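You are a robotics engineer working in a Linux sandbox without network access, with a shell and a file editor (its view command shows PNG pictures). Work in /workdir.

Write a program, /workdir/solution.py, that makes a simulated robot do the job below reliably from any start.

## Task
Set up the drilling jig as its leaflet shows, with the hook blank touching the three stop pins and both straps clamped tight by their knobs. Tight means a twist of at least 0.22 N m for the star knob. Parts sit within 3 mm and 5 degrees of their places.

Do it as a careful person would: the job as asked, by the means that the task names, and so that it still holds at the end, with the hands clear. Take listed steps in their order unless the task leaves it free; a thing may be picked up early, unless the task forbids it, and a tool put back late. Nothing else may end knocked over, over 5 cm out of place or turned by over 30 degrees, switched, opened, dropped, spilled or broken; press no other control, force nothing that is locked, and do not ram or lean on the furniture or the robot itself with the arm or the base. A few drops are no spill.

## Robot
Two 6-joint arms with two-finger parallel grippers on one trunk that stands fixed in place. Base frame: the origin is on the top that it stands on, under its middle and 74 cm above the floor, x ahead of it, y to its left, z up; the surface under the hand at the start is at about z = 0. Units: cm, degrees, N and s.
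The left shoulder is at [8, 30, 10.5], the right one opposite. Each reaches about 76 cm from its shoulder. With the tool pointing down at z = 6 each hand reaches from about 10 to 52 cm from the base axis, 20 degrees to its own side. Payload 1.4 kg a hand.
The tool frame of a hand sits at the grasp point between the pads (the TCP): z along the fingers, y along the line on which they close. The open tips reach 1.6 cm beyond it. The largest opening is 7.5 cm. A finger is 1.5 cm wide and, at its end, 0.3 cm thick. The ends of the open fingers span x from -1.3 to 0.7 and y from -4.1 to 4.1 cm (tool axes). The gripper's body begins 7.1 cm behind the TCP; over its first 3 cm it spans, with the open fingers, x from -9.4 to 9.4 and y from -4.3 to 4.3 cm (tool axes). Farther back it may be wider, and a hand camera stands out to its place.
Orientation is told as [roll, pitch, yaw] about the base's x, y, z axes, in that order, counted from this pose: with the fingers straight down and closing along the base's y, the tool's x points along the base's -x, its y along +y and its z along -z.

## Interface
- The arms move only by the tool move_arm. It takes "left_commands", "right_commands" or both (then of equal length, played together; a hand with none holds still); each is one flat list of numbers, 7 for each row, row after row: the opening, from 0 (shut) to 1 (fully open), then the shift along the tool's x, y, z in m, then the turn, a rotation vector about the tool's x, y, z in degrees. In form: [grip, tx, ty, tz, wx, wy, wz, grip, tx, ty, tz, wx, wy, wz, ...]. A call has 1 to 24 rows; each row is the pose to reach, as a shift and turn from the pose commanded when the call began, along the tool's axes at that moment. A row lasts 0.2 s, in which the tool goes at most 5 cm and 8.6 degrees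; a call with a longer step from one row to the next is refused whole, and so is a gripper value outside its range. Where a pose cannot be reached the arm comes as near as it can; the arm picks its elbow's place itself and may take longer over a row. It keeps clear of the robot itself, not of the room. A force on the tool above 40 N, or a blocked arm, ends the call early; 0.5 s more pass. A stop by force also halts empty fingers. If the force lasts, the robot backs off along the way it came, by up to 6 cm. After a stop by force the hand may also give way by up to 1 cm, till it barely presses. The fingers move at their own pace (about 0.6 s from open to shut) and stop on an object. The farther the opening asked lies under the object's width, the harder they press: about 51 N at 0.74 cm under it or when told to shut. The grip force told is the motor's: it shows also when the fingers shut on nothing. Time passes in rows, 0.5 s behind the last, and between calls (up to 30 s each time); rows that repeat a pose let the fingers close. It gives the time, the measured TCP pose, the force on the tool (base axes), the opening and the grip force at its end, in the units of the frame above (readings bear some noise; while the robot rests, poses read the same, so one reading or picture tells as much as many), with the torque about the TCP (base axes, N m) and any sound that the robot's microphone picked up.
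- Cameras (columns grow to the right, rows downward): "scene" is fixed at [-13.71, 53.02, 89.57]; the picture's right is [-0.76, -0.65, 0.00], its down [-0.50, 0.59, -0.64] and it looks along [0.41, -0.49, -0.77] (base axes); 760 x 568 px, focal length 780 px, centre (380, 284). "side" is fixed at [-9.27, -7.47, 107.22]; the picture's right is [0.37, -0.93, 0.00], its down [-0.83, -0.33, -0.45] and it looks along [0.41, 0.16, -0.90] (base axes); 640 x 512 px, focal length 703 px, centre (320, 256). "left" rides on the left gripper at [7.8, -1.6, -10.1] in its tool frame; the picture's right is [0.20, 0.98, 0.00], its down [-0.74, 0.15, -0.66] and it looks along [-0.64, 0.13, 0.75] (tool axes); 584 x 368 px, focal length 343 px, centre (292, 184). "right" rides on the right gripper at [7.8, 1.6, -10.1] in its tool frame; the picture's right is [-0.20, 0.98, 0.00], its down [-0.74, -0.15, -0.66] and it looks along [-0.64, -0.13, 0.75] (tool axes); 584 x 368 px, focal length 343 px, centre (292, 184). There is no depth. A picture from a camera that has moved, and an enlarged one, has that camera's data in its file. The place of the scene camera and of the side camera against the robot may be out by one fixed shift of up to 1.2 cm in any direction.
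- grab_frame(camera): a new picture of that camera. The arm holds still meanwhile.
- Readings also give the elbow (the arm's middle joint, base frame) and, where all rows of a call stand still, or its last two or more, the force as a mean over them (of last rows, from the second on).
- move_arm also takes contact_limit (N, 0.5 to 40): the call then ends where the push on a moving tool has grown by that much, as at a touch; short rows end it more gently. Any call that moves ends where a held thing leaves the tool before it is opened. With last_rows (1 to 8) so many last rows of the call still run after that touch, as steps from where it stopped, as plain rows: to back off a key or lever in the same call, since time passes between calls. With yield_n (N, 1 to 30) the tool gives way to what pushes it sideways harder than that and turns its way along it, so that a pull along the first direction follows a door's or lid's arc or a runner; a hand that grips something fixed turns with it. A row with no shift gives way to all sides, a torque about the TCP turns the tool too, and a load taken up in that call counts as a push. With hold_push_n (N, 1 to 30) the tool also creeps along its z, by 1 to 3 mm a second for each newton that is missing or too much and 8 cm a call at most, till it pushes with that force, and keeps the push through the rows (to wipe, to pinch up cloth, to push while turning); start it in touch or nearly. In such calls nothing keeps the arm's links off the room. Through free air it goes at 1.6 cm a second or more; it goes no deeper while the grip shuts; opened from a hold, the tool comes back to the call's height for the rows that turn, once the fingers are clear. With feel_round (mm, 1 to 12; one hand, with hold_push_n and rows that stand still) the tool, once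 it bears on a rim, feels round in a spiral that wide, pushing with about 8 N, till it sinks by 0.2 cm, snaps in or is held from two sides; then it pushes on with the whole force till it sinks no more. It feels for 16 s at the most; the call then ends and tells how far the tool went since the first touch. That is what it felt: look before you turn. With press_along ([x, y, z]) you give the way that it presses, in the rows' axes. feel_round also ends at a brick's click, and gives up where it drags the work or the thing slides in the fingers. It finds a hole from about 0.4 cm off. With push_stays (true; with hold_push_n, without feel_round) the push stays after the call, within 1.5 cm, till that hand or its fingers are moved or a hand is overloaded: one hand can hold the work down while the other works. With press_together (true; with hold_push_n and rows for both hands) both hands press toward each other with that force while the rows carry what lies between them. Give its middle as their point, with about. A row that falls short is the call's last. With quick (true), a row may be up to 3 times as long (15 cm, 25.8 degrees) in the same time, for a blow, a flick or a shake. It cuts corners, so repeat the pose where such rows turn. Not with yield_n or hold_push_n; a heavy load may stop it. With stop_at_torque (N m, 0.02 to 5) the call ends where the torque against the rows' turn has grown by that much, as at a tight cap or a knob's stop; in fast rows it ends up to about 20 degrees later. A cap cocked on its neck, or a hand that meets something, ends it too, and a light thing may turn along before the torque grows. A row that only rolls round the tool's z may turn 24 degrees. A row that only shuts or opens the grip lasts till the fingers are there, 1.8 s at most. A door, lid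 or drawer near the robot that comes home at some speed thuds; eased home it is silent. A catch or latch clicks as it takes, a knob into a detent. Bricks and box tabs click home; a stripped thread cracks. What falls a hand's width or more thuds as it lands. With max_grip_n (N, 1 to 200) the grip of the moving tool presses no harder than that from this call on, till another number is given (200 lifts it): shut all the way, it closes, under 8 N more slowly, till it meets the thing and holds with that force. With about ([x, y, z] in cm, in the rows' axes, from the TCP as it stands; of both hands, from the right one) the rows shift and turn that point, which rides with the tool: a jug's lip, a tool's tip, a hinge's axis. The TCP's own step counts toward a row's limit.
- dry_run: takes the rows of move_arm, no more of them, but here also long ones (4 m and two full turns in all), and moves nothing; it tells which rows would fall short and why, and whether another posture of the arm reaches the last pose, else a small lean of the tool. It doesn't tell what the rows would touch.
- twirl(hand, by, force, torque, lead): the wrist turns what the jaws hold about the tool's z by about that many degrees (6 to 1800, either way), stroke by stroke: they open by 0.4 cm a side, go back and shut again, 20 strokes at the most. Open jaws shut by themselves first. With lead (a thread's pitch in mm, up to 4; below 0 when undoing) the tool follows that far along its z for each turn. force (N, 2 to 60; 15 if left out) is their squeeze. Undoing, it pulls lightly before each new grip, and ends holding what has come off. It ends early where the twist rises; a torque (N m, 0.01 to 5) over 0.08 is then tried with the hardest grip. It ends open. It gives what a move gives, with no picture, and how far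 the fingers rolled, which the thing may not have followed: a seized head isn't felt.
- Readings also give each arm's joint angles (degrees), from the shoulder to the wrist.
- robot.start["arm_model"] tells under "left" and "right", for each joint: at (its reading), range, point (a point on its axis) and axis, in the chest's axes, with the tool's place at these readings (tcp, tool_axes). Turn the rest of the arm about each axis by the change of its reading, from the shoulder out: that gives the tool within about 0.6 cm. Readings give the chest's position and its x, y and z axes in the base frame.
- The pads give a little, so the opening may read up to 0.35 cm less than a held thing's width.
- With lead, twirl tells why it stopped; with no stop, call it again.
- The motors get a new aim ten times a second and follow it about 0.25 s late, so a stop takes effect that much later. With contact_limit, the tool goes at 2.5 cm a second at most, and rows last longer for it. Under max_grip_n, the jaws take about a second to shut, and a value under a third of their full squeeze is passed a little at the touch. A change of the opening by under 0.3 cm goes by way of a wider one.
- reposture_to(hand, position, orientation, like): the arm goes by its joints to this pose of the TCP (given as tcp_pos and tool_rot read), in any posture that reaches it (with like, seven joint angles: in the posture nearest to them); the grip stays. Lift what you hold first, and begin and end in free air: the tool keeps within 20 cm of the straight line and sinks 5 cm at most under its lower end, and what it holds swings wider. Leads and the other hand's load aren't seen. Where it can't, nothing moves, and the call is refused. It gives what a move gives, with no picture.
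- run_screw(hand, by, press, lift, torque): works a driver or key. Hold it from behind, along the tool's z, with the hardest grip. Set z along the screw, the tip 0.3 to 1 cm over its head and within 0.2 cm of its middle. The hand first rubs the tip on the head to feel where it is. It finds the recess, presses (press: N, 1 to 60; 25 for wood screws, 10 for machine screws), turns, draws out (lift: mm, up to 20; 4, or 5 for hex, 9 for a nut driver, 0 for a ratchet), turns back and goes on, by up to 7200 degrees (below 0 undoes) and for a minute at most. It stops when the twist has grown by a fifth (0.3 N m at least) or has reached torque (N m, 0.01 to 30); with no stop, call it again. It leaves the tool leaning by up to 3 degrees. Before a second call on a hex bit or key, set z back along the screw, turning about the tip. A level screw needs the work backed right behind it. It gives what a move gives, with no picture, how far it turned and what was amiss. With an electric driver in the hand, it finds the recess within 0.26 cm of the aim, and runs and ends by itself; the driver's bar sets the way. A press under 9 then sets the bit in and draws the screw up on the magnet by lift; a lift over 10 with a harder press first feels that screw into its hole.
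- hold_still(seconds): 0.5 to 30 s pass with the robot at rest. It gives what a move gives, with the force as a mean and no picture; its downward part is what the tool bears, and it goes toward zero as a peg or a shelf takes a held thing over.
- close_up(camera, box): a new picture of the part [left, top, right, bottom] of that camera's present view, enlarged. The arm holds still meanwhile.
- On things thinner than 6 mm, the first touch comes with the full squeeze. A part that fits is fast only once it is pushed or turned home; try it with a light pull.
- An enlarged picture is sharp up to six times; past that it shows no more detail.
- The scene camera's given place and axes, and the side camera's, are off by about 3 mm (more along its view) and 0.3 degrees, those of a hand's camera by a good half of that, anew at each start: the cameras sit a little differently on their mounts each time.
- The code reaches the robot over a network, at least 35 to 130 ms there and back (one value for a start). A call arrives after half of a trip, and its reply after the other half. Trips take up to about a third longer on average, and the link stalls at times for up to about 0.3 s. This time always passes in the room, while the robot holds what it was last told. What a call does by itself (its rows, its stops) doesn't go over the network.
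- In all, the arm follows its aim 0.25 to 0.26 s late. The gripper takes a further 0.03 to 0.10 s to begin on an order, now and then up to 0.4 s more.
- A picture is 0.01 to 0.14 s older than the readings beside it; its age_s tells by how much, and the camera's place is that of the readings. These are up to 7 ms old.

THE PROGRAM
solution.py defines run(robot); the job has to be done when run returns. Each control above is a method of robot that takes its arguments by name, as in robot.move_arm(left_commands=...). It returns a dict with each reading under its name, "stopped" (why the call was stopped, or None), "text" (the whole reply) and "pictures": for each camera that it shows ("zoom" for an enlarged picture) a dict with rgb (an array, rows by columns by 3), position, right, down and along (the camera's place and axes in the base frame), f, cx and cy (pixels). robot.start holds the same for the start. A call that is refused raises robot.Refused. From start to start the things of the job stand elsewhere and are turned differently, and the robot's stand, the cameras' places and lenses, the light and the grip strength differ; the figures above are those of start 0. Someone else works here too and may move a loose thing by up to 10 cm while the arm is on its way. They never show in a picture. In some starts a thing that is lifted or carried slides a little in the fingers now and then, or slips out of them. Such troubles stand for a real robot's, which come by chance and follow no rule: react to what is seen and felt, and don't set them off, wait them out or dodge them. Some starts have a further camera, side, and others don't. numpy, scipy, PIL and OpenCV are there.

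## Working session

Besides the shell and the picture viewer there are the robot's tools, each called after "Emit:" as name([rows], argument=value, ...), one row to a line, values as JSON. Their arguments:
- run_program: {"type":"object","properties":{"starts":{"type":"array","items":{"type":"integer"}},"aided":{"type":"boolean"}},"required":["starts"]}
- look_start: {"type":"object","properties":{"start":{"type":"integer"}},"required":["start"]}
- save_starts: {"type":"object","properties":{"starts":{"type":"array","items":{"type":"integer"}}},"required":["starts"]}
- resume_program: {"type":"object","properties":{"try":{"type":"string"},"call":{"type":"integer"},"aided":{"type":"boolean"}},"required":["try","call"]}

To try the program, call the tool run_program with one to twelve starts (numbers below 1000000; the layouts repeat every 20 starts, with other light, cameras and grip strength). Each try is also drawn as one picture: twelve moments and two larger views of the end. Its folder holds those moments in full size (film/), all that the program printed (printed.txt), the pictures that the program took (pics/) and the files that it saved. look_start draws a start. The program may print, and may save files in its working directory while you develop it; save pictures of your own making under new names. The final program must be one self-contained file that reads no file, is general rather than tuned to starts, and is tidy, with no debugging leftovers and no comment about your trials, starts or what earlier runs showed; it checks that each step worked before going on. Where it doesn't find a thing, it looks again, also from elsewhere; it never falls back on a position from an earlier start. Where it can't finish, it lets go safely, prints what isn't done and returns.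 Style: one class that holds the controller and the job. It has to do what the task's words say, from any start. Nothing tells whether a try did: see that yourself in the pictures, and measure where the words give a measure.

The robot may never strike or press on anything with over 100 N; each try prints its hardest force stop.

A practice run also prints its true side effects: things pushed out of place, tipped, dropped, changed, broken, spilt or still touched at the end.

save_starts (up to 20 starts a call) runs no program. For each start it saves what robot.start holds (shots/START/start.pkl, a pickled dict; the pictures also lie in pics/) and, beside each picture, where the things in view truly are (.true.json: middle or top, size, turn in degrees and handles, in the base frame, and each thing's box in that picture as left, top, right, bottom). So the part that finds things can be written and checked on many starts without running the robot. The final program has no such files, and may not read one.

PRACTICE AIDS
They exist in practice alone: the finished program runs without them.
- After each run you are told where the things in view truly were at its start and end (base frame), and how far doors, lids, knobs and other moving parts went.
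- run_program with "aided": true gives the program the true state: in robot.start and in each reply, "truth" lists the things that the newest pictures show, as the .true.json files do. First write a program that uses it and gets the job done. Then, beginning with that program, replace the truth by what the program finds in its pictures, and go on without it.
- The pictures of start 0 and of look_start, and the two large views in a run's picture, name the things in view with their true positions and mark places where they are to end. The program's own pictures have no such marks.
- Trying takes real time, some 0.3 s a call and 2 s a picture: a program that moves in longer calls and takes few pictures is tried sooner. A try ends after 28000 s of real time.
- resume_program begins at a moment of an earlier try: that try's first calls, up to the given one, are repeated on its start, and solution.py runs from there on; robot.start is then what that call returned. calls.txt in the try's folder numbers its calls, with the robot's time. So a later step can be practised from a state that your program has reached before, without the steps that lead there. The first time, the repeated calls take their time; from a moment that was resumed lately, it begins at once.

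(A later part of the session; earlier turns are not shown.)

```bash
cd /workdir && ls && wc -l src/*.py *.py && cat mk.sh && cat src/a_geom.py
```

```text
__pycache__
base.py
dev.py
devlog.py
devtruth.py
exp1.py
exp2.py
kin0.py
lay.py
mk.sh
mont.py
ov.py
pics
runs
shots
solution.py
src
start0
t1.py
t2.py
t3.py
t4.py
t5.py
t6.py
t7.py
t8.py
t9.py
tmp
   279 src/a_geom.py
   177 src/b_see.py
   118 src/c_arm.py
   302 src/d_job.py
   129 src/e_plan.py
    79 src/f_handle.py
    67 base.py
    16 dev.py
    36 devlog.py
    13 devtruth.py
    23 exp1.py
    31 exp2.py
    47 kin0.py
    12 lay.py
    31 mont.py
    19 ov.py
  1164 solution.py
    45 t1.py
    93 t2.py
    23 t3.py
    18 t4.py
    16 t5.py
    13 t6.py
    16 t7.py
    40 t8.py
    16 t9.py
  2823 total
#!/bin/bash
cat src/*.py "$@" > solution.py; python3 -m py_compile solution.py
"""Sets up the drilling jig as its leaflet shows (lengths in cm, angles in degrees)."""
from types import SimpleNamespace as Record

import cv2
import numpy as np
from scipy.spatial import ConvexHull
from scipy.spatial.transform import Rotation

X, Y, Z = np.eye(3)


# ---------------------------------------------------------------- poses

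def turn(vector):
    return Rotation.from_rotvec(vector, degrees=True).as_matrix()


def turn_vector(matrix):
    return Rotation.from_matrix(matrix[:3, :3]).as_rotvec(degrees=True)


def pose(position=(0, 0, 0), matrix=np.eye(3)):
    out = np.eye(4)
    out[:3, :3], out[:3, 3] = matrix, position
    return out


def flat_pose(x, y, z, yaw=0.0):
    return pose((x, y, z), turn(Z * yaw))


def inverse(frame):
    return pose(-frame[:3, :3].T @ frame[:3, 3], frame[:3, :3].T)


def carry(frame, points):
    return np.asarray(points, float) @ frame[:3, :3].T + frame[:3, 3]


def nudged(frame, step):
    """The frame shifted by step[:3] and turned about its own origin by step[3:]."""
    return pose(frame[:3, 3] + step[:3], turn(step[3:]) @ frame[:3, :3])


def step_between(start, end):
    return np.r_[end[:3, 3] - start[:3, 3], turn_vector(end[:3, :3] @ start[:3, :3].T)]


def lifted(frame, height):
    return pose(frame[:3, 3] + Z * height, frame[:3, :3])


def unit(vector):
    return vector / np.linalg.norm(vector, axis=-1, keepdims=True)


def yaw_of(frame):
    return np.degrees(np.arctan2(frame[1, 0], frame[0, 0]))


def tilt_of(frame):
    return np.degrees(np.arccos(np.clip(frame[2, 2], -1, 1)))


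def wrapped(angle, period=360.0):
    return (angle + period / 2) % period - period / 2


# ---------------------------------------------------------------- shapes
# A shape is a set of convex solids, which hide things and are in the way, and of edges to look for.

def new_shape(spacing):
    return Record(spacing=spacing, solids=[], corners=[], rounds=[], points=np.zeros((0, 3)),
                  steps=np.zeros((0, 3)), painted=np.zeros(0, bool), weights=np.zeros(0))


def add_edge(shape, corners, weight=1.0, painted=False, spacing=None):
    corners = np.asarray(corners, float)
    for a, b in zip(corners[:-1], corners[1:]):
        count = max(1, round(np.linalg.norm(b - a) / (spacing or shape.spacing)))
        share = (np.arange(count)[:, None] + 0.5) / count
        shape.points = np.vstack([shape.points, a + share * (b - a)])
        shape.steps = np.vstack([shape.steps, np.tile((b - a) / count, (count, 1))])
        shape.painted = np.r_[shape.painted, np.full(count, painted)]
        shape.weights = np.r_[shape.weights, np.full(count, weight)]


def rectangle(x, y, length, width, z):
    signs = np.array([(-1, -1), (1, -1), (1, 1), (-1, 1), (-1, -1)])
    return np.c_[(x, y) + signs * (length / 2, width / 2), np.full(5, z)]


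def circle(x, y, radius, z, count=16):
    angle = np.linspace(0, 2 * np.pi, count + 1)
    return np.c_[x + radius * np.cos(angle), y + radius * np.sin(angle), np.full(count + 1, z)]


def add_ring(shape, x, y, radius, z, weight=1.0, count=16):
    add_edge(shape, circle(x, y, radius / np.cos(np.pi / count), z, count), weight, spacing=9)


def add_solid(shape, corners):
    hull = ConvexHull(corners)
    shape.solids.append(np.unique(hull.equations.round(6), axis=0))
    shape.corners.append(np.asarray(corners, float)[hull.vertices])


def add_box(shape, x, y, length, width, bottom, top, weight=1.0, foot=0.4, spacing=None):
    low, high = rectangle(x, y, length, width, bottom), rectangle(x, y, length, width, top)
    add_solid(shape, np.vstack([low[:4], high[:4]]))
    if weight:
        add_edge(shape, high, weight, spacing=spacing)
        add_edge(shape, low, weight * foot, spacing=spacing)
        for a, b in zip(low[:4], high[:4]):
            add_edge(shape, [a, b], weight * 0.6)


def add_cylinder(shape, x, y, radius, bottom, top, weight=1.0, foot=0.4, bevel=0.0):
    add_solid(shape, np.vstack([circle(x, y, radius - bevel / 2, z, 12)[:-1]
                                for z in (bottom + bevel / 2, top - bevel / 2)]))
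    add_ring(shape, x, y, radius - bevel / 2, top - bevel / 3, weight)
    if foot:
        add_ring(shape, x, y, radius - bevel / 2, bottom + bevel / 3, weight * foot)
    shape.rounds.append((x, y, radius, bottom + bevel, top - bevel, weight))


def edges_of(shape, eye):
    """Edge samples of a shape, with the outlines of its round parts as seen from eye (its own frame)."""
    points, steps, weights = [shape.points], [shape.steps], [shape.weights]
    for x, y, radius, bottom, top, weight in shape.rounds:
        away = np.hypot(eye[0] - x, eye[1] - y)
        if away < radius * 1.2:
            continue
        count = max(1, round((top - bottom) / 0.2))
        heights = bottom + (np.arange(count) + 0.5) / count * (top - bottom)
        for side in (-1, 1):
            angle = np.arctan2(eye[1] - y, eye[0] - x) + side * np.arccos(radius / away)
            points.append(np.c_[np.full(count, x + radius * np.cos(angle)),
                                np.full(count, y + radius * np.sin(angle)), heights])
            steps.append(np.tile(Z * (top - bottom) / count, (count, 1)))
            weights.append(np.full(count, weight))
    points = np.vstack(points)
    painted = np.r_[shape.painted, np.zeros(len(points) - len(shape.painted), bool)]
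    return points, np.vstack(steps), painted, np.concatenate(weights)


def hidden_by(shape, frame, eye, points, margin=-0.02):
    """Which of the points the shape, standing at frame, hides from eye."""
    back = inverse(frame)
    eye, rays = carry(back, eye), (points - eye) @ frame[:3, :3]
    hidden = np.zeros(len(points), bool)
    for planes in shape.solids:
        gap = margin - (planes[:, :3] @ eye + planes[:, 3])
        rate = rays @ planes[:, :3].T
        rate[np.abs(rate) < 1e-9] = 1e-9
        cut = gap / rate
        enters = np.where(rate < 0, cut, 0).max(axis=1)
        leaves = np.where(rate > 0, cut, 1).min(axis=1)
        hidden |= np.maximum(enters, 0) < np.minimum(leaves, 1)
    return hidden


def clearance(shape, frame, points):
    """About how far each point lies outside the shape (below zero: inside)."""
    local = carry(inverse(frame), points)
    return np.min([(local @ planes[:, :3].T + planes[:, 3]).max(axis=1) for planes in shape.solids], axis=0)


# The board and the plate are told from the point on the table under the plate's middle.
BOARD_TOP, PLATE_TOP, STUD_TOP = 1.2, 2.7, 7.5
PIN_HOLES = [(-8.25, -4.0), (-8.25, 4.0), (-4.97, 9.55)]
STUDS = [(0.2, -6.8), (0.2, 6.8)]
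BLOCK_X, BLANK_X, TEMPLATE_X = 5.81, -4.95, -6.55
TEMPLATE_PIN_HOLES = [(-1.7, -4.0), (-1.7, 4.0)]
BUSH_HOLES = {"small bush": (1.2, 2.25, 0.51), "large bush": (1.2, -2.25, 0.71)}
PIN_RESTS = [(-8.75, 18.5), (-8.75, 24.0), (-8.75, 29.5)]
STRAP_RESTS = [(-2.95, -23.5), (3.85, -23.5)]
KNOB_RESTS = [(-6.25, -35.5), (2.75, -35.5)]
TEMPLATE_REST = (9.75, 26.5)


def board_shape():
    shape = new_shape(0.3)
    add_box(shape, 12.25, 0, 52, 86, 0, BOARD_TOP, 0.5, spacing=0.7)
    for x, y in [(-7.75, 12.85), (-7.75, -12.85), (7.75, 12.85), (7.75, -12.85), (-11.1, 0), (11.1, 0)]:
        add_cylinder(shape, x, y, 0.76, BOARD_TOP, 2.2, 0.6, 0)
    for x, y in PIN_RESTS:
        add_box(shape, x, y, 2.66, 2.66, BOARD_TOP, 2.48, 0.6)
    for y, size, radius in [(-19, 2.66, 0.55), (-25, 3.06, 0.75)]:
        add_box(shape, -9.75, y, size, size, BOARD_TOP, 1.92, 0.6)
        add_ring(shape, -9.75, y, radius, 1.92, 0.6)
    for x, y in STRAP_RESTS:
        for side in (-4, 4):
            add_box(shape, x, y + side, 3.4, 0.8, BOARD_TOP, 2.2, 0)
    for x, y in KNOB_RESTS:
        add_cylinder(shape, x, y, 0.9, BOARD_TOP, 2.0, 0.3, 0)
    add_solid(shape, [(x, y, z) for x, z in [(18.8, 1.2), (34, 27.7), (38, 1.2)] for y in (-21, 21)])
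    return shape


def plate_shape():
    shape = new_shape(0.3)
    add_box(shape, 0, 0, 20.5, 24, BOARD_TOP, PLATE_TOP, 0.8, 0.3)
    add_edge(shape, rectangle(BLANK_X, 0, 5.44, 17.94, PLATE_TOP + 0.02), 1.5, painted=True)
    for x, y in PIN_HOLES:
        add_ring(shape, x, y, 0.55, PLATE_TOP)
    for x, y in STUDS:
        add_edge(shape, rectangle(BLOCK_X, y, 7.56, 5.02, PLATE_TOP + 0.02), 1.5, painted=True)
        add_cylinder(shape, x, y, 0.38, PLATE_TOP, STUD_TOP, 1.5, 0.5, 0.06)
        for side in (-2.86, 2.86):
            add_cylinder(shape, BLOCK_X + side, y, 0.42, PLATE_TOP, 3.45, 0.15, 0, 0.15)
    return shape


def part_shapes():
    """The parts, each told from the middle of its underside."""
    shapes = {kind: new_shape(0.25) for kind in
              ("pin", "blank", "template", "small bush", "large bush", "block", "strap", "knob")}
    add_cylinder(shapes["pin"], 0, 0, 0.5, 0, 4.5, foot=1, bevel=0.12)
    add_box(shapes["blank"], 0, 0, 5.5, 18, 0, 1.87)
    add_box(shapes["template"], 0, 0, 5.8, 17, 0, 0.58, foot=0.7)
    for x, y, radius in [(*hole, 0.525) for hole in TEMPLATE_PIN_HOLES] + list(BUSH_HOLES.values()):
        add_ring(shapes["template"], x, y, radius, 0.58, 1.5, 20)
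    for kind, head, shank, bore in [("small bush", 0.88, 0.49, 0.27), ("large bush", 1.13, 0.69, 0.43)]:
        add_cylinder(shapes[kind], 0, 0, shank, 0, 0.6, 0.5, 1)
        add_cylinder(shapes[kind], 0, 0, head, 0.6, 1.9, foot=0.8, bevel=0.06)
        add_ring(shapes[kind], 0, 0, bore, 1.9)
    add_box(shapes["block"], 0, 0, 7.62, 5.08, 0, 2.51)
    for x in np.arange(-2, 3) * 1.43:
        for y in (-1.55, 0, 1.55):
            add_ring(shapes["block"], x, y, 0.465, 2.51, 0.8, 10)
    add_box(shapes["strap"], 0, 0, 11.95, 2.15, 0.09, 0.92, foot=0.8)
    add_ring(shapes["strap"], 0, 0, 0.48, 1)
    add_cylinder(shapes["knob"], 0, 0, 1.0, 0, 1.3, 0.7, 1)
    add_solid(shapes["knob"], np.vstack([circle(0, 0, 1.5, z, 12)[:-1] for z in (1.37, 2.41)]))
    angle = np.linspace(0, 2 * np.pi, 61)
    radius = 1.70 + 0.24 * np.cos(6 * angle)
    add_edge(shapes["knob"], np.c_[radius * np.cos(angle), radius * np.sin(angle), np.full(61, 2.43)], 1)
    add_edge(shapes["knob"], np.c_[radius * np.cos(angle), radius * np.sin(angle), np.full(61, 1.35)], 0.7)
    return shapes


def finger_shape(side):
    """One finger in the tool's frame, with its inner face at y = 0."""
    shape = new_shape(0.25)
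    levels = [(1.56, 0.59, -0.71, 0.26), (-1.31, 0.73, -2.72, 0.66), (-5.0, 0.9, -5.32, 2.0), (-6.0, 0.9, -9.4, 2.4),
              (-9.0, 0.9, -9.4, 2.4)]
    for pair in zip(levels[:-1], levels[1:]):
        add_solid(shape, [(x, side * y, z) for z, near, far, thick in pair for x in (near, far) for y in (0, thick)])
    outer = [(near, side * thick, z) for z, near, far, thick in levels[2::-1]]
    add_edge(shape, outer + [(0.59, 0, 1.56), (-0.71, 0, 1.56), (-4.4, 0, -3.69)])
    return shape


def palm_shape(camera_side):
    """The gripper's body and the camera's housing, in the tool's frame."""
    shape = new_shape(1)
    add_box(shape, -4.25, 0, 10.3, 8.6, -10.1, -6.7, 0)
    add_box(shape, 8.9, 1.6 * camera_side, 3.4, 3.4, -12.8, -8.6, 0)
    return shape


def room_shape():
    """The table, and the room that the arms keep within, told from the board."""
    shape = new_shape(1)
    add_box(shape, 0, 0, 200, 300, -20, 0, 0)
    add_box(shape, 59.5, 0, 40, 300, 0, 100, 0)
    add_box(shape, 0, -80.5, 200, 40, 0, 100, 0)
    return shape


def skin_of(corners, spacing):
    """Points all over the surface of a convex solid."""
    points = []
    for a, b, c in corners[ConvexHull(corners).simplices]:
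        count = int(max(np.linalg.norm(b - a), np.linalg.norm(c - a), np.linalg.norm(c - b)) / spacing * 1.5) + 1
        points += [a + (b - a) * i / count + (c - a) * j / count for i in range(count + 1) for j in range(count + 1 - i)]
    points = np.array(points)
    return np.vstack([corners, points[np.unique(np.round(points / spacing), axis=0, return_index=True)[1]]])
```

```bash
cd /workdir && cat src/b_see.py src/c_arm.py
```

```text
# ---------------------------------------------------------------- pictures

def view_of(picture):
    """A picture made ready for edge fitting; its frame is the camera's (x right, y down, z along)."""
    rgb = np.asarray(picture["rgb"])[..., :3].astype(np.float32)
    level = np.log(rgb + 0.25 * rgb.mean())
    grey = level.mean(axis=2, keepdims=True)
    tones = np.concatenate([grey, 1.2 * (level - grey)], axis=2)
    axes = np.array([picture[name] for name in ("right", "down", "along")], float).T
    return Record(rgb=rgb, tones=cv2.GaussianBlur(tones, (0, 0), 0.7), f=picture["f"],
                  centre=np.array([picture["cx"], picture["cy"]]) - 0.5, size=np.array(rgb.shape[1::-1]),
                  frame=pose(picture["position"], Rotation.from_matrix(axes).as_matrix()),
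                  blinds=[], maps={})


def project(view, points, frame=None):
    frame = view.frame if frame is None else frame
    local = (points - frame[:3, 3]) @ frame[:3, :3]
    return view.centre + view.f * local[..., :2] / np.maximum(local[..., 2:], 0.5)


def in_picture(view, pixels, border=3):
    return ((pixels > border) & (pixels < view.size - 1 - border)).all(axis=-1)


def sampled(image, pixels):
    grid = pixels.reshape(len(pixels), -1, 2).astype(np.float32)
    values = cv2.remap(image, grid[..., 0], grid[..., 1], cv2.INTER_LINEAR, borderMode=cv2.BORDER_REPLICATE)
    return values.reshape(pixels.shape[:-1] + image.shape[2:])


def in_sight(view, points, things):
    """Which points the picture shows, given the things and the robot's own parts before them."""
    seen = in_picture(view, project(view, points)) & ((points - view.frame[:3, 3]) @ view.frame[:3, 2] > 2)
    for shape, frame, margin in view.blinds + [(thing.shape, thing.frame, -0.02) for thing in things]:
        index = np.flatnonzero(seen)
        if len(index):
            seen[index] = ~hidden_by(shape, frame, view.frame[:3, 3], points[index], margin)
    return seen


def visible_edges(view, targets, things):
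    """The edge samples of the targets that the view shows, thinned to one in about three pixels."""
    rows = []
    for number, thing in enumerate(targets):
        points, steps, painted, weights = edges_of(thing.shape, carry(inverse(thing.frame), view.frame[:3, 3]))
        rows.append((points, carry(thing.frame, points), steps @ thing.frame[:3, :3].T, painted, weights,
                     np.full(len(points), number)))
    local, points, steps, painted, weights, owner = (np.concatenate(column) for column in zip(*rows))
    along = project(view, points + steps / 2) - project(view, points - steps / 2)
    length = np.linalg.norm(along, axis=1) + 1e-9
    keep = np.diff(np.floor(np.cumsum(np.minimum(length, 3)) / 3 + 1e-6), prepend=0) > 0
    keep[keep] = in_sight(view, points[keep], things)
    along = along[keep] / length[keep, None]
    return Record(local=local[keep], points=points[keep], steps=steps[keep], owner=owner[keep],
                  painted=painted[keep], weights=weights[keep] * np.clip(length[keep] / 4, 0.75, 1.5),
                  pixels=project(view, points[keep]), along=along, normals=along[:, ::-1] * (-1, 1))


def edge_candidates(view, edges, reach):
    """Offsets (pixels) and strengths (0 to 1) of the edges found across each sample."""
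    offsets = np.arange(-reach - 2, reach + 3)
    line = edges.pixels[:, None] + offsets[None, :, None] * edges.normals[:, None]
    profile = sum(sampled(view.tones, line + shift * edges.along[:, None]) for shift in (-1.5, 0, 1.5)) / 3
    step = np.linalg.norm(profile[:, 2:] - profile[:, :-2], axis=2) / 2
    red = profile[..., 0] + profile[..., 1]
    padded = np.pad(red, ((0, 0), (1, 1)), mode="edge")
    groove = np.maximum(np.minimum(padded[:, :-4], padded[:, 4:]) - red[:, 1:-1], 0) / 1.5
    response = np.where(edges.painted[:, None], groove, step)
    left, middle, right = response[:, :-2], response[:, 1:-1], response[:, 2:]
    peak = (middle >= left) & (middle > right)
    shift = np.where(peak, 0.5 * (left - right) / np.minimum(left - 2 * middle + right, -1e-9), 0)
    return offsets[2:-2] + shift, peak * middle ** 2 / (middle ** 2 + 0.035 ** 2)


def spread(shift, turn_by):
    """The information matrix of a pose known to within these shifts and turns."""
    return np.diag(1 / np.r_[np.broadcast_to(shift, 3), np.broadcast_to(turn_by, 3)].astype(float) ** 2)


def fit(view, targets, things, priors, camera=None, widths=(5, 2.5, 1.2, 0.8)):
    """Moves the camera and the targets till the models' edges lie on the picture's.

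    priors maps a target's number to (frame, information); camera is (pivot frame, frame it is
    expected at, information). Returns the support found for each target and the poses' covariance.
    """
    free = list(priors)
    size = 6 * (len(free) + 1)
    pivot = camera[0] if camera else view.frame
    for width in widths:
        edges = visible_edges(view, targets, things)
        if not len(edges.points):
            return Record(share=np.zeros(len(targets)), amount=np.zeros(len(targets)), total=0.0,
                          pivot=pivot, covariance=np.eye(size) * 9, cost=0.0)
        offsets, strengths = edge_candidates(view, edges, int(2.5 * width + 1.5))
        local = (edges.points - view.frame[:3, 3]) @ view.frame[:3, :3]
        slope = np.c_[edges.normals, -(edges.normals * local[:, :2]).sum(axis=1) / local[:, 2]]
        slope = (slope * view.f / local[:, 2:]) @ view.frame[:3, :3].T

        def leverage(origin):
            return np.c_[slope, np.radians(np.cross(edges.points - origin, slope))]

        jacobian, information, pull = np.zeros((len(slope), size)), np.zeros((size, size)), np.zeros(size)
        information[:6, :6] = camera[2] if camera else spread(1e-4, 1e-4)
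        if camera:
            jacobian[:, :6], pull[:6] = -leverage(pivot[:3, 3]), step_between(pivot, camera[1])
        for slot, number in enumerate(free, 1):
            span = slice(6 * slot, 6 * slot + 6)
            jacobian[:, span] = leverage(targets[number].frame[:3, 3]) * (edges.owner == number)[:, None]
            information[span, span] = priors[number][1]
            pull[span] = step_between(targets[number].frame, priors[number][0])
        change = np.zeros(size)
        for _ in range(8):
            miss = offsets - (jacobian @ change)[:, None]
            belief = strengths ** 2 * np.exp(-0.5 * (miss / width) ** 2)
            total = belief.sum(axis=1)
            aim = (belief * offsets).sum(axis=1) / (total + 1e-9)
            weight = edges.weights * total / (total + 0.15) / (2 * max(width, 1.0) ** 2)
            normal = jacobian.T @ (jacobian * weight[:, None]) + information
            change = np.linalg.solve(normal, jacobian.T @ (weight * aim) + information @ pull)
        if camera:
            shift = nudged(pivot, change[:6]) @ inverse(pivot)
            pivot, view.frame = shift @ pivot, shift @ view.frame
            view.blinds = [(shape, shift @ frame, margin) for shape, frame, margin in view.blinds]
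        for slot, number in enumerate(free, 1):
            targets[number].frame = nudged(targets[number].frame, change[6 * slot:6 * slot + 6])
    miss = offsets - (jacobian @ change)[:, None]
    found = (strengths * np.exp(-0.5 * (miss / 1.0) ** 2)).max(axis=1) * edges.weights
    amount = np.bincount(edges.owner, edges.weights, len(targets))
    return Record(share=np.bincount(edges.owner, found, len(targets)) / (amount + 1e-9), amount=amount,
                  total=found.sum() / edges.weights.sum(), pivot=pivot, covariance=np.linalg.inv(normal),
                  cost=float((change - pull) @ information @ (change - pull)))


def direction_maps(view, blur):
    """For eight directions, how clearly an edge of that direction passes near each pixel."""
    if blur not in view.maps:
        across, down = (cv2.Sobel(view.tones, cv2.CV_32F, *order, ksize=3) / 8 for order in ((1, 0), (0, 1)))
        xx, yy, xy = ((a * b).sum(axis=2) for a, b in ((across, across), (down, down), (across, down)))
        angle = 0.5 * np.arctan2(2 * xy, xx - yy)
        clear = (xx + yy) / (xx + yy + 0.035 ** 2)
        maps = []
        for normal in np.arange(8) * np.pi / 8:
            agree = np.cos(angle - normal) ** 2
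            maps.append(cv2.GaussianBlur(clear * (agree ** 4 - 0.27), (0, 0), blur))
        view.maps[blur] = np.pad(np.array(maps, np.float32), ((0, 0), (1, 1), (1, 1)))
    return view.maps[blur]


def edge_scores(view, edges, pixels, shifts, blur, normals=None):
    """How well the samples at pixels match the picture's edges under each shift."""
    normals = edges.normals if normals is None else normals
    maps = direction_maps(view, blur)
    bins = np.round(np.arctan2(normals[:, 1], normals[:, 0]) / (np.pi / 8)).astype(int) % 8
    places = np.clip(np.round(pixels[None] + shifts[:, None]).astype(int) + 1, 0, view.size + 1)
    return maps[bins[None], places[..., 1], places[..., 0]] @ edges.weights / edges.weights.sum()


def grid_of(reach, spacing):
    marks = np.arange(-int(reach / spacing), int(reach / spacing) + 1) * spacing
    return np.stack(np.meshgrid(marks, marks), axis=-1).reshape(-1, 2)


def camera_guesses(view, things, reach):
    """The likeliest frames of a camera whose picture may be shifted by up to reach pixels."""
    edges, shifts, guesses = visible_edges(view, things, things), grid_of(reach, 3), []
    if len(edges.points) < 20:
        return []
    for roll in np.arange(-(reach // 20), reach // 20 + 1) * 2.0:
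        for depth in (-0.8, 0, 0.8) if reach > 30 else (0,):
            frame = view.frame @ pose(Z * depth, turn(Z * roll))
            scores = edge_scores(view, edges, project(view, edges.points, frame), shifts, 2.5)
            right, down = shifts[scores.argmax()]
            guesses.append((scores.max(), frame @ pose(matrix=turn(np.degrees([down, -right, 0]) / view.f))))
    return [frame for _, frame in sorted(guesses, key=lambda guess: -guess[0])[:3]]


# ---------------------------------------------------------------- arms
# A posture is (swing, shoulder, elbow, wrist pitch, wrist yaw, roll), counted alike for both arms.

ARM_FOOT = {"left": np.array([6.0, 30.0, 10.5]), "right": np.array([6.0, -30.0, 10.5])}
UPPER_ARM, FOREARM, ELBOW_BEND = 26.4, np.hypot(24.5, 6.0), np.degrees(np.arctan2(6.0, 24.5))
WRIST_DROP, TOOL_ASIDE, TOOL_LENGTH = 7.4, 4.4, 16.63
JOINT_LOW, JOINT_HIGH = np.array([-120, -60, 20, -88, -45, -118.0]), np.array([120, 110, 165, 88, 45, 118.0])
FINGERS_DOWN = np.diag([-1.0, 1.0, -1.0])


def cross(a, b):
    return np.array([a[1] * b[2] - a[2] * b[1], a[2] * b[0] - a[0] * b[2], a[0] * b[1] - a[1] * b[0]])


def posture_for(hand, tool):
    """The posture that puts the tool at this pose, or None where the arm is too short."""
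    ahead, along = tool[:3, 0], tool[:3, 2]
    wrist = tool[:3, 3] - TOOL_ASIDE * ahead - TOOL_LENGTH * along - ARM_FOOT[hand]
    swing = np.arctan2(wrist[1], wrist[0])
    out, side = np.array([np.cos(swing), np.sin(swing), 0]), np.array([-np.sin(swing), np.cos(swing), 0])
    hinge = unit(cross(along, side))
    knuckle = wrist - WRIST_DROP * cross(side, hinge)
    radius, height = knuckle @ out - 2.0, knuckle[2]
    span = np.hypot(radius, height)
    if not 8 < span < UPPER_ARM + FOREARM - 0.05:
        return None
    shoulder = np.arctan2(radius, height) - np.arccos((UPPER_ARM ** 2 + span ** 2 - FOREARM ** 2) / (2 * UPPER_ARM * span))
    elbow = np.pi - np.arccos((UPPER_ARM ** 2 + FOREARM ** 2 - span ** 2) / (2 * UPPER_ARM * FOREARM)) + np.radians(ELBOW_BEND)
    pitch = np.pi + np.arctan2(-hinge[2], hinge @ out) - shoulder - elbow
    roll = np.arctan2(-ahead @ cross(along, hinge), -ahead @ hinge)
    return np.degrees([swing, shoulder, elbow, pitch, np.arcsin(along @ side), roll])


def linkage(hand, posture):
    """The tool's pose, and a point on each joint's axis with that axis, in this posture."""
    swing, shoulder, elbow, pitch, yaw, roll = np.radians(posture)
    out, side = np.array([np.cos(swing), np.sin(swing), 0]), np.array([-np.sin(swing), np.cos(swing), 0])
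    slope, dip = shoulder + elbow - np.radians(ELBOW_BEND), shoulder + elbow + pitch - np.pi
    points = [ARM_FOOT[hand], ARM_FOOT[hand] + 2.0 * out]
    points.append(points[1] + UPPER_ARM * (out * np.sin(shoulder) + Z * np.cos(shoulder)))
    points.append(points[2] + FOREARM * (out * np.sin(slope) + Z * np.cos(slope)))
    hinge = out * np.cos(dip) - Z * np.sin(dip)
    drop = cross(side, hinge)
    wrist = points[3] + WRIST_DROP * drop
    along = drop * np.cos(yaw) + side * np.sin(yaw)
    ahead = -hinge * np.cos(roll) - cross(along, hinge) * np.sin(roll)
    tool = pose(wrist + TOOL_ASIDE * ahead + TOOL_LENGTH * along, np.array([ahead, cross(along, ahead), along]).T)
    return Record(tool=tool, points=np.array(points + [wrist, wrist]), axes=np.array([Z, side, side, side, hinge, along]))


def slack_of(posture):
    """How many degrees the posture keeps from the nearest joint limit."""
    return -90.0 if posture is None else min((posture - JOINT_LOW).min(), (JOINT_HIGH - posture).min())


def tool_pose(yaw, lean=0.0):
    """The tool's turn with the fingers down, leaning away from the camera's side."""
    return pose(matrix=turn(Z * yaw) @ turn(-Y * lean) @ FINGERS_DOWN)


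def camera_mount(side):
    axes = np.array([(-side * 0.203, 0.979, 0), (-0.7389, -side * 0.153, -0.656), (-0.6425, -side * 0.133, 0.7546)])
    return pose((7.78, side * 1.6, -10.11), Rotation.from_matrix(axes.T).as_matrix())


# What the readings may be out by: joint zeros, the foot's place and tilt, the tool's place and turn,
# the sag of shoulder and elbow, and last the play in each joint.
ERROR_SIZES = np.array([2.5] * 6 + [1.2, 1.2, 0.8, 0.4, 0.4] + [0.4] * 6 + [1.0] * 2 + [0.15] * 6)


def error_effects(chain):
    """The tool's shift and turn for one unit of each error, as columns."""
    place, axes = chain.tool[:3, 3], chain.tool[:3, :3].T
    joints = np.c_[np.radians(np.cross(chain.axes, place - chain.points)), chain.axes]
    tilts = np.c_[np.radians(np.cross([X, Y], place - chain.points[0])), [X, Y]]
    levers = np.cross(chain.points[4] - chain.points[1:3], -Z) @ chain.axes[1] / 30
    still = np.zeros((3, 3))
    return np.vstack([joints, np.c_[np.eye(3), still], tilts, np.c_[axes, still], np.c_[still, axes],
                      joints[1:3] * levers[:, None], joints]).T


def friction_of(posture):
    """How far, at least, each joint rests behind its aim."""
    return np.array([0.12, 0.25 + 0.007 * abs(posture[1]), 0.22, 0.2, 0.35, 0.22])


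def arm_balls(chain):
    """Middles and radii of balls that hold the arm, from its foot to the gripper's body."""
    foot, shoulder, elbow, knuckle, wrist = chain.points[:5]
    hinge, along = chain.axes[4:]
    crook = elbow + 5 * cross(unit(knuckle - elbow), chain.axes[2])
    links = [(foot - 8 * Z, shoulder, 3, 5.0), (shoulder, elbow, 7, 4.2), (elbow, crook, 2, 6.0), (crook, knuckle, 7, 4.6),
             (wrist + 4.5 * hinge, wrist + 7.2 * hinge, 2, 4.0), (wrist, wrist + 5.5 * along, 3, 3.6)]
    return (np.vstack([np.linspace(a, b, count) for a, b, count, _ in links]),
            np.concatenate([np.full(count, radius) for _, _, count, radius in links]))


def obstacles_of(things):
    """The things' solids, made ready for many questions about distance."""
    planes, boxes = [], []
    for thing in things:
        for solid, corners in zip(thing.shape.solids, thing.shape.corners):
            normals, corners = solid[:, :3] @ thing.frame[:3, :3].T, carry(thing.frame, corners)
            planes.append(np.c_[normals, solid[:, 3] - normals @ thing.frame[:3, 3]])
            boxes.append((corners.min(axis=0), corners.max(axis=0)))
    return Record(planes=planes, low=np.array(boxes)[:, 0], high=np.array(boxes)[:, 1])


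def gap_to(obstacles, points, radii=0.0, limit=3.0):
    """About the least distance between the obstacles and balls at these points, up to limit."""
    reach = limit + np.max(radii)
    near = ((obstacles.low < points.max(axis=0) + reach) & (obstacles.high > points.min(axis=0) - reach)).all(axis=1)
    for index in np.flatnonzero(near):
        planes = obstacles.planes[index]
        limit = min(limit, ((planes[:, :3] @ points.T + planes[:, 3:]).max(axis=0) - radii).min())
    return limit
```

```bash
cd /workdir && cat src/d_job.py
```

```text
# ---------------------------------------------------------------- the job

# How each part is held: its width between the pads, how high the fingertips stay over its underside,
# the hand's yaws on it and offsets along it, the turn after which it looks the same, how far it is
# lifted straight, and how deep it goes into (or over) what takes it.
GRIPS = {
    "pin": Record(width=1.0, tip=2.55, yaws=[0], offsets=[0], period=15, rise=1.7, depth=1.5),
    "blank": Record(width=5.5, tip=0.45, yaws=[90], offsets=[0, 1.5, -1.5], period=180, rise=0.3, depth=0.0),
    "template": Record(width=5.8, tip=-0.05, yaws=[90, -90], offsets=[0, 1.5, -1.5], period=360, rise=0.5, depth=1.1),
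    "small bush": Record(width=1.76, tip=0.8, yaws=[0], offsets=[0], period=15, rise=0.3, depth=0.6),
    "large bush": Record(width=2.26, tip=0.8, yaws=[0], offsets=[0], period=15, rise=0.3, depth=0.6),
    "block": Record(width=5.08, tip=0.8, yaws=[0], offsets=[0, 1], period=180, rise=0.3, depth=0.75),
    "strap": Record(width=2.2, tip=0.1, yaws=[0], offsets=[0, 1.2, 2.4], period=180, rise=0.5, depth=2.3),
    "knob": Record(width=3.2, tip=1.05, yaws=[0], offsets=[0], period=60, rise=1.8, depth=1.3),
}
PINCH = np.array([-0.1, 0.0, 0.9])
FULL_OPENING = 7.5


class Trouble(Exception):
    """A step did not go as planned."""


class JigJob:
    """Controls both arms and sets up the jig. Places are told in the base frame, anchored on the plate."""

    def __init__(self, robot):
        self.robot, self.shapes = robot, part_shapes()
        self.skins = {kind: np.vstack([skin_of(corners, 0.7) for corners in shape.corners])
                      for kind, shape in self.shapes.items()}
        self.fingers = {side: finger_shape(side) for side in (-1, 1)}
        self.finger_skins = {side: np.vstack([skin_of(corners, spacing) for corners, spacing
                                              in zip(shape.corners, (0.45, 0.8, 1.8, 1.8))])
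                             for side, shape in self.fingers.items()}
        self.arms = [self.new_arm("left", -1), self.new_arm("right", 1)]
        self.things, self.fixtures = [], []
        self.note(robot.start)
        for arm in self.arms:
            arm.aim, arm.opening = arm.posture, min(arm.width, FULL_OPENING)

    @staticmethod
    def new_arm(hand, side):
        palm = palm_shape(side)
        return Record(hand=hand, side=side, mount=camera_mount(side), palm=palm, posture=None, held=None, parked=False,
                      palm_skin=np.vstack([skin_of(corners, 1.5) for corners in palm.corners]),
                      error=np.zeros(len(ERROR_SIZES)), doubt=np.diag(ERROR_SIZES ** 2))

    def other(self, arm):
        return self.arms[arm is self.arms[0]]

    # ------------------------------------------------------------ where the hands are

    def note(self, reply):
        """Takes in the readings of a reply."""
        for arm in self.arms:
            turned = Rotation.from_euler("xyz", reply[arm.hand + "_tool_rot"], degrees=True).as_matrix()
            posture = posture_for(arm.hand, pose(reply[arm.hand + "_tcp_pos"], turned @ FINGERS_DOWN))
            if arm.posture is not None:
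                self.forget_play(arm, np.exp(-np.abs(posture - arm.posture) / 3))
            arm.posture, arm.width = posture, reply[arm.hand + "_grip_width"]
            arm.force, arm.torque = (np.array(reply[f"{arm.hand}_wrist_{name}"]) for name in ("force", "torque"))

    @staticmethod
    def forget_play(arm, kept):
        kept = np.r_[np.ones(len(ERROR_SIZES) - 6), np.broadcast_to(kept, 6)]
        arm.error = arm.error * kept
        arm.doubt = arm.doubt * np.outer(kept, kept) + np.diag((1 - kept ** 2) * ERROR_SIZES ** 2)

    @staticmethod
    def tool(arm, posture=None):
        """Where the tool truly is, in the present posture or another."""
        chain = linkage(arm.hand, arm.posture if posture is None else posture)
        return nudged(chain.tool, error_effects(chain) @ arm.error)

    def posture_at(self, arm, tool, rounds=2):
        """The posture that truly puts the tool there, or None."""
        reading, posture = tool, posture_for(arm.hand, tool)
        for _ in range(rounds):
            if posture is None:
                break
            reading = nudged(reading, step_between(self.tool(arm, posture), tool))
            posture = posture_for(arm.hand, reading)
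        return posture

    def posture_near(self, arm, tool):
        """Like posture_at, but the tool leans outward as far as its reach calls for."""
        side = unit(cross(Z, tool[:3, 3] - ARM_FOOT[arm.hand]))
        for lean in range(50):
            posture = self.posture_at(arm, nudged(tool, np.r_[0, 0, 0, -lean * side]))
            if slack_of(posture) > 0.7:
                return posture
        return None

    # ------------------------------------------------------------ moving

    def send(self, arm, postures, opening=None, **options):
        """Plays the postures as rows. Returns the reply of the last call."""
        arm.opening = arm.opening if opening is None else float(np.clip(opening, 0, FULL_OPENING))
        arm.parked = False
        for first in range(0, len(postures), 24):
            back, rows = inverse(linkage(arm.hand, arm.aim).tool), []
            for posture in postures[first:first + 24]:
                step = back @ linkage(arm.hand, posture).tool
                rows += [arm.opening / FULL_OPENING, *step[:3, 3] / 100, *turn_vector(step)]
            reply = self.robot.move_arm(**{arm.hand + "_commands": [float(value) for value in rows]}, **options)
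            self.note(reply)
            arm.aim = arm.posture if reply["stopped"] else posture
            if reply["stopped"]:
                break
        return reply

    def rows_along(self, arm, knots, pace):
        """Postures through the knots, about pace cm apart, eased at both ends."""
        knots = np.array(knots)
        tools = [linkage(arm.hand, knot).tool for knot in knots]
        steps = np.array([step_between(a, b) for a, b in zip(tools[:-1], tools[1:])])
        lengths = np.max([np.linalg.norm(steps[:, :3], axis=1), np.linalg.norm(steps[:, 3:], axis=1) / 1.9,
                          np.abs(np.diff(knots, axis=0)) @ (0.6, 0.3, 0.2, 0.1, 0.1, 0.1)], axis=0)
        marks = np.r_[0, np.cumsum(lengths + 1e-6)]
        count = int(marks[-1] / pace * 1.3) + 1
        share = np.arange(1, count + 1) / count
        share -= 0.3 * np.sin(2 * np.pi * share) / (2 * np.pi)
        return list(np.array([np.interp(share * marks[-1], marks, column) for column in knots.T]).T)

    def follow(self, arm, legs, opening=None, pace=3.2, free=True, **options):
        """Moves along legs of knots, overdriving the joints by their friction at the end.

        In free air the joints rest within their friction of the aim, which keeps the aim known.
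        """
        rows, last = [], arm.posture
        for knots in legs:
            rows += self.rows_along(arm, [last] + list(knots), pace)
            last = knots[-1]
        before = [knot for knots in [[arm.posture]] + legs for knot in knots][-2]
        rows[-1] = last + friction_of(last) * np.clip((last - before) / 0.15, -1, 1)
        reply = self.send(arm, [np.clip(row, JOINT_LOW, JOINT_HIGH) for row in rows], opening, **options)
        if free and not reply["stopped"]:
            band = friction_of(arm.posture) * 1.2
            arm.aim = arm.posture + np.clip(arm.aim - arm.posture, -band, band)
        return reply

    def line(self, arm, start, end):
        """Knots on the straight way between two poses of the tool, or None."""
        step = step_between(start, end)
        count = int(np.linalg.norm(step[:3]) / 1.5) + 1
        knots = [self.posture_near(arm, nudged(start, step * (index + 1) / count)) for index in range(count)]
        return None if any(knot is None for knot in knots) else knots

    def shift(self, arm, tool, opening=None, pace=1.2, **options):
        """Moves the tool straight to a pose near by."""
        knots = self.line(arm, self.tool(arm), tool)
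        if knots is None:
            raise Trouble("a pose is out of reach")
        return self.follow(arm, [knots], opening, pace, **options)

    def settle(self, arm, tool, tolerance=0.05, height=0.12, tries=6):
        """Corrects the tool's pose till it rests within the tolerance, across, of the one asked."""
        for _ in range(tries):
            miss = step_between(self.tool(arm), tool)
            if np.linalg.norm(miss[:2]) < tolerance and abs(miss[2]) < height and np.linalg.norm(miss[3:]) < 0.7:
                return
            self.shift(arm, tool)

    def obstacles(self, *spared):
        held = [arm.held for arm in self.arms]
        return obstacles_of([thing for thing in self.fixtures + self.things
                             if not any(thing is other for other in (*spared, *held))])

    def hand_points(self, arm, opening, load=None):
        """Points all over the hand and its load, in the tool's frame."""
        points = [arm.palm_skin] + [skin + Y * side * opening / 2 for side, skin in self.finger_skins.items()]
        return np.vstack(points + ([carry(load.hold, self.skins[load.kind])] if load else []))

    def gap(self, arm, posture, points, obstacles):
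        """The least distance of the hand and the arm from everything else in this posture."""
        chain = linkage(arm.hand, posture)
        tool = nudged(chain.tool, error_effects(chain) @ arm.error)
        balls, radii = arm_balls(chain)
        balls, points = balls + tool[:3, 3] - chain.tool[:3, 3], carry(tool, points)
        others, sizes = arm_balls(linkage(self.other(arm).hand, self.other(arm).rest))
        others, sizes = np.vstack([others, balls[:10]]), np.r_[sizes + 2, radii[:10]]
        to_hand = np.linalg.norm(points[::5, None] - others, axis=2) - sizes
        to_arm = np.linalg.norm(balls[10:, None] - others[:-10], axis=2) - sizes[:-10] - radii[10:, None]
        return min(gap_to(obstacles, points), gap_to(obstacles, balls[6:], radii[6:] + 0.5), to_hand.min(), to_arm.min())

    def travel(self, arm, goal, opening=None):
        """Takes the tool up, across and down to a pose, by the lowest way that is clear."""
        start, obstacles = self.tool(arm), self.obstacles()
        points = self.hand_points(arm, max(arm.width, opening or 0), arm.held)
        best = Record(gap=-9)
        for height in (0, 6, 8, 10, 12, 14, 16, 19):
            tops = [lifted(end, max(0, height - end[2, 3])) for end in (start, goal)]
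            up, down = self.line(arm, start, tops[0]), self.line(arm, tops[1], goal)
            over = self.posture_near(arm, tops[1])
            if up is None or down is None or over is None:
                continue
            drawn_in = [np.r_[end[0], arm.rest[1:5], end[5]] for end in (up[-1], over)]
            for across in ([over], drawn_in + [over]):
                way = up[-1:] + self.rows_along(arm, up[-1:] + across, 1.8)
                gap = min(self.gap(arm, posture, points, obstacles) for posture in way)
                gap -= 0.5 * (len(across) > 1 and height < 12)
                if gap > best.gap + 0.1:
                    best = Record(gap=gap, legs=[up, across, down])
                if best.gap > 1.3:
                    break
            if best.gap > 1.3:
                break
        if best.gap < 0.3:
            raise Trouble("there is no clear way for the arm")
        if self.follow(arm, best.legs, opening)["stopped"] and not arm.held:
            raise Trouble("the arm was stopped on its way")

    def park(self, arm):
        if not arm.parked:
            self.travel(arm, self.tool(arm, arm.rest))
            arm.parked = True

    def choose_rests(self):
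        """Gives each arm a drawn-in posture, swung as far out of the way as the room allows."""
        obstacles = self.obstacles()
        for arm in self.arms:
            folded = posture_for(arm.hand, lifted(pose(ARM_FOOT[arm.hand] + 22 * X), 4) @ tool_pose(0))
            for swing in range(60, -1, -5):
                arm.rest = np.r_[-arm.side * swing, folded[1:]]
                balls, radii = arm_balls(linkage(arm.hand, arm.rest))
                if gap_to(obstacles, balls[6:], radii[6:], 6) >= 5:
                    break

    # ------------------------------------------------------------ seeing with the hands

    def hand_view(self, arm, box=None):
        if box is None:
            picture = self.robot.grab_frame(camera=arm.hand)["pictures"][arm.hand]
        else:
            picture = self.robot.close_up(camera=arm.hand, box=[int(edge) for edge in box])["pictures"]["zoom"]
        view = view_of(picture)
        self.place_view(arm, view, self.tool(arm))
        return view

    def place_view(self, arm, view, tool):
        body = Record(solids=arm.palm.solids[:1])
        view.tool, view.frame = tool, tool @ arm.mount
        view.blinds = [(body, tool, 0.1)] + [(shape, tool @ pose(Y * side * arm.width / 2), 0.1)
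                                            for side, shape in self.fingers.items()]

    def calibrate_camera(self, arm):
        """Finds how the hand's camera sits on its mount from the open fingers in its picture."""
        view = self.hand_view(arm)
        view.frame, view.blinds = arm.mount, []
        fingers = [Record(shape=shape, frame=pose(Y * side * arm.width / 2)) for side, shape in self.fingers.items()]
        result = fit(view, fingers, [], {}, (arm.mount, arm.mount, spread(0.13, 0.2)), (6, 4, 2.5, 1.5, 1, 0.8))
        if result.total > 0.5:
            arm.mount = view.frame

    def look(self, arm, loose=(), view=None):
        """Fits a picture of the hand's camera to the known things, and learns where the hand truly is.

        loose lists (thing, information) for things whose poses are fitted along. Each thing is left
        with the support it found. Returns the view, whose tool is the hand's true pose.
        """
        view = view or self.hand_view(arm)
        expected, effects = self.tool(arm), error_effects(linkage(arm.hand, arm.posture))
        doubt = effects @ arm.doubt @ effects.T + np.linalg.inv(spread(0.02, 0.08))
        things = [thing for thing in self.things if thing is not arm.held]
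        frames = [thing.frame for thing in things]
        priors = {0: (self.plate.frame, spread((0.06, 0.06, 0.01), (0.01, 0.01, 0.15)))}
        priors.update({number: (thing.frame, information) for number, thing in enumerate(things)
                       for other, information in loose if thing is other})

        def begin_at(tool):
            self.place_view(arm, view, tool)
            if arm.held:
                view.blinds.append((arm.held.shape, tool @ arm.held.hold, 0.12))
            for thing, frame in zip(things, frames):
                thing.frame = frame

        def attempt(tool, widths):
            begin_at(tool)
            result = fit(view, things, things, priors, (tool, expected, np.linalg.inv(doubt)), widths)
            result.frames, result.merit = [thing.frame for thing in things], result.total - result.cost / 300
            return result

        unsure = np.sqrt(np.trace(doubt[3:, 3:])) > 1.0
        results = [attempt(expected, (4, 2, 1.2, 0.8))]
        if unsure or results[0].merit < 0.45:
            begin_at(expected)
            results += [attempt(frame @ inverse(arm.mount), (6, 3, 1.5, 0.8))
                        for frame in camera_guesses(view, things, 60 if unsure else 21)]
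        result = max(results, key=lambda result: result.merit)
        view.sure = result.merit > 0.3 and result.amount.sum() > 25
        for number, thing in enumerate(things):
            thing.frame = result.frames[number] if view.sure else frames[number]
            thing.support, thing.shown = result.share[number] * view.sure, result.amount[number]
        if view.sure:
            gain = arm.doubt @ effects.T @ np.linalg.inv(doubt)
            arm.error = arm.error + gain @ step_between(expected, result.pivot)
            arm.doubt = arm.doubt - gain @ (doubt - result.covariance[:6, :6]) @ gain.T
        self.place_view(arm, view, result.pivot if view.sure else expected)
        view.result = result
        return view
```

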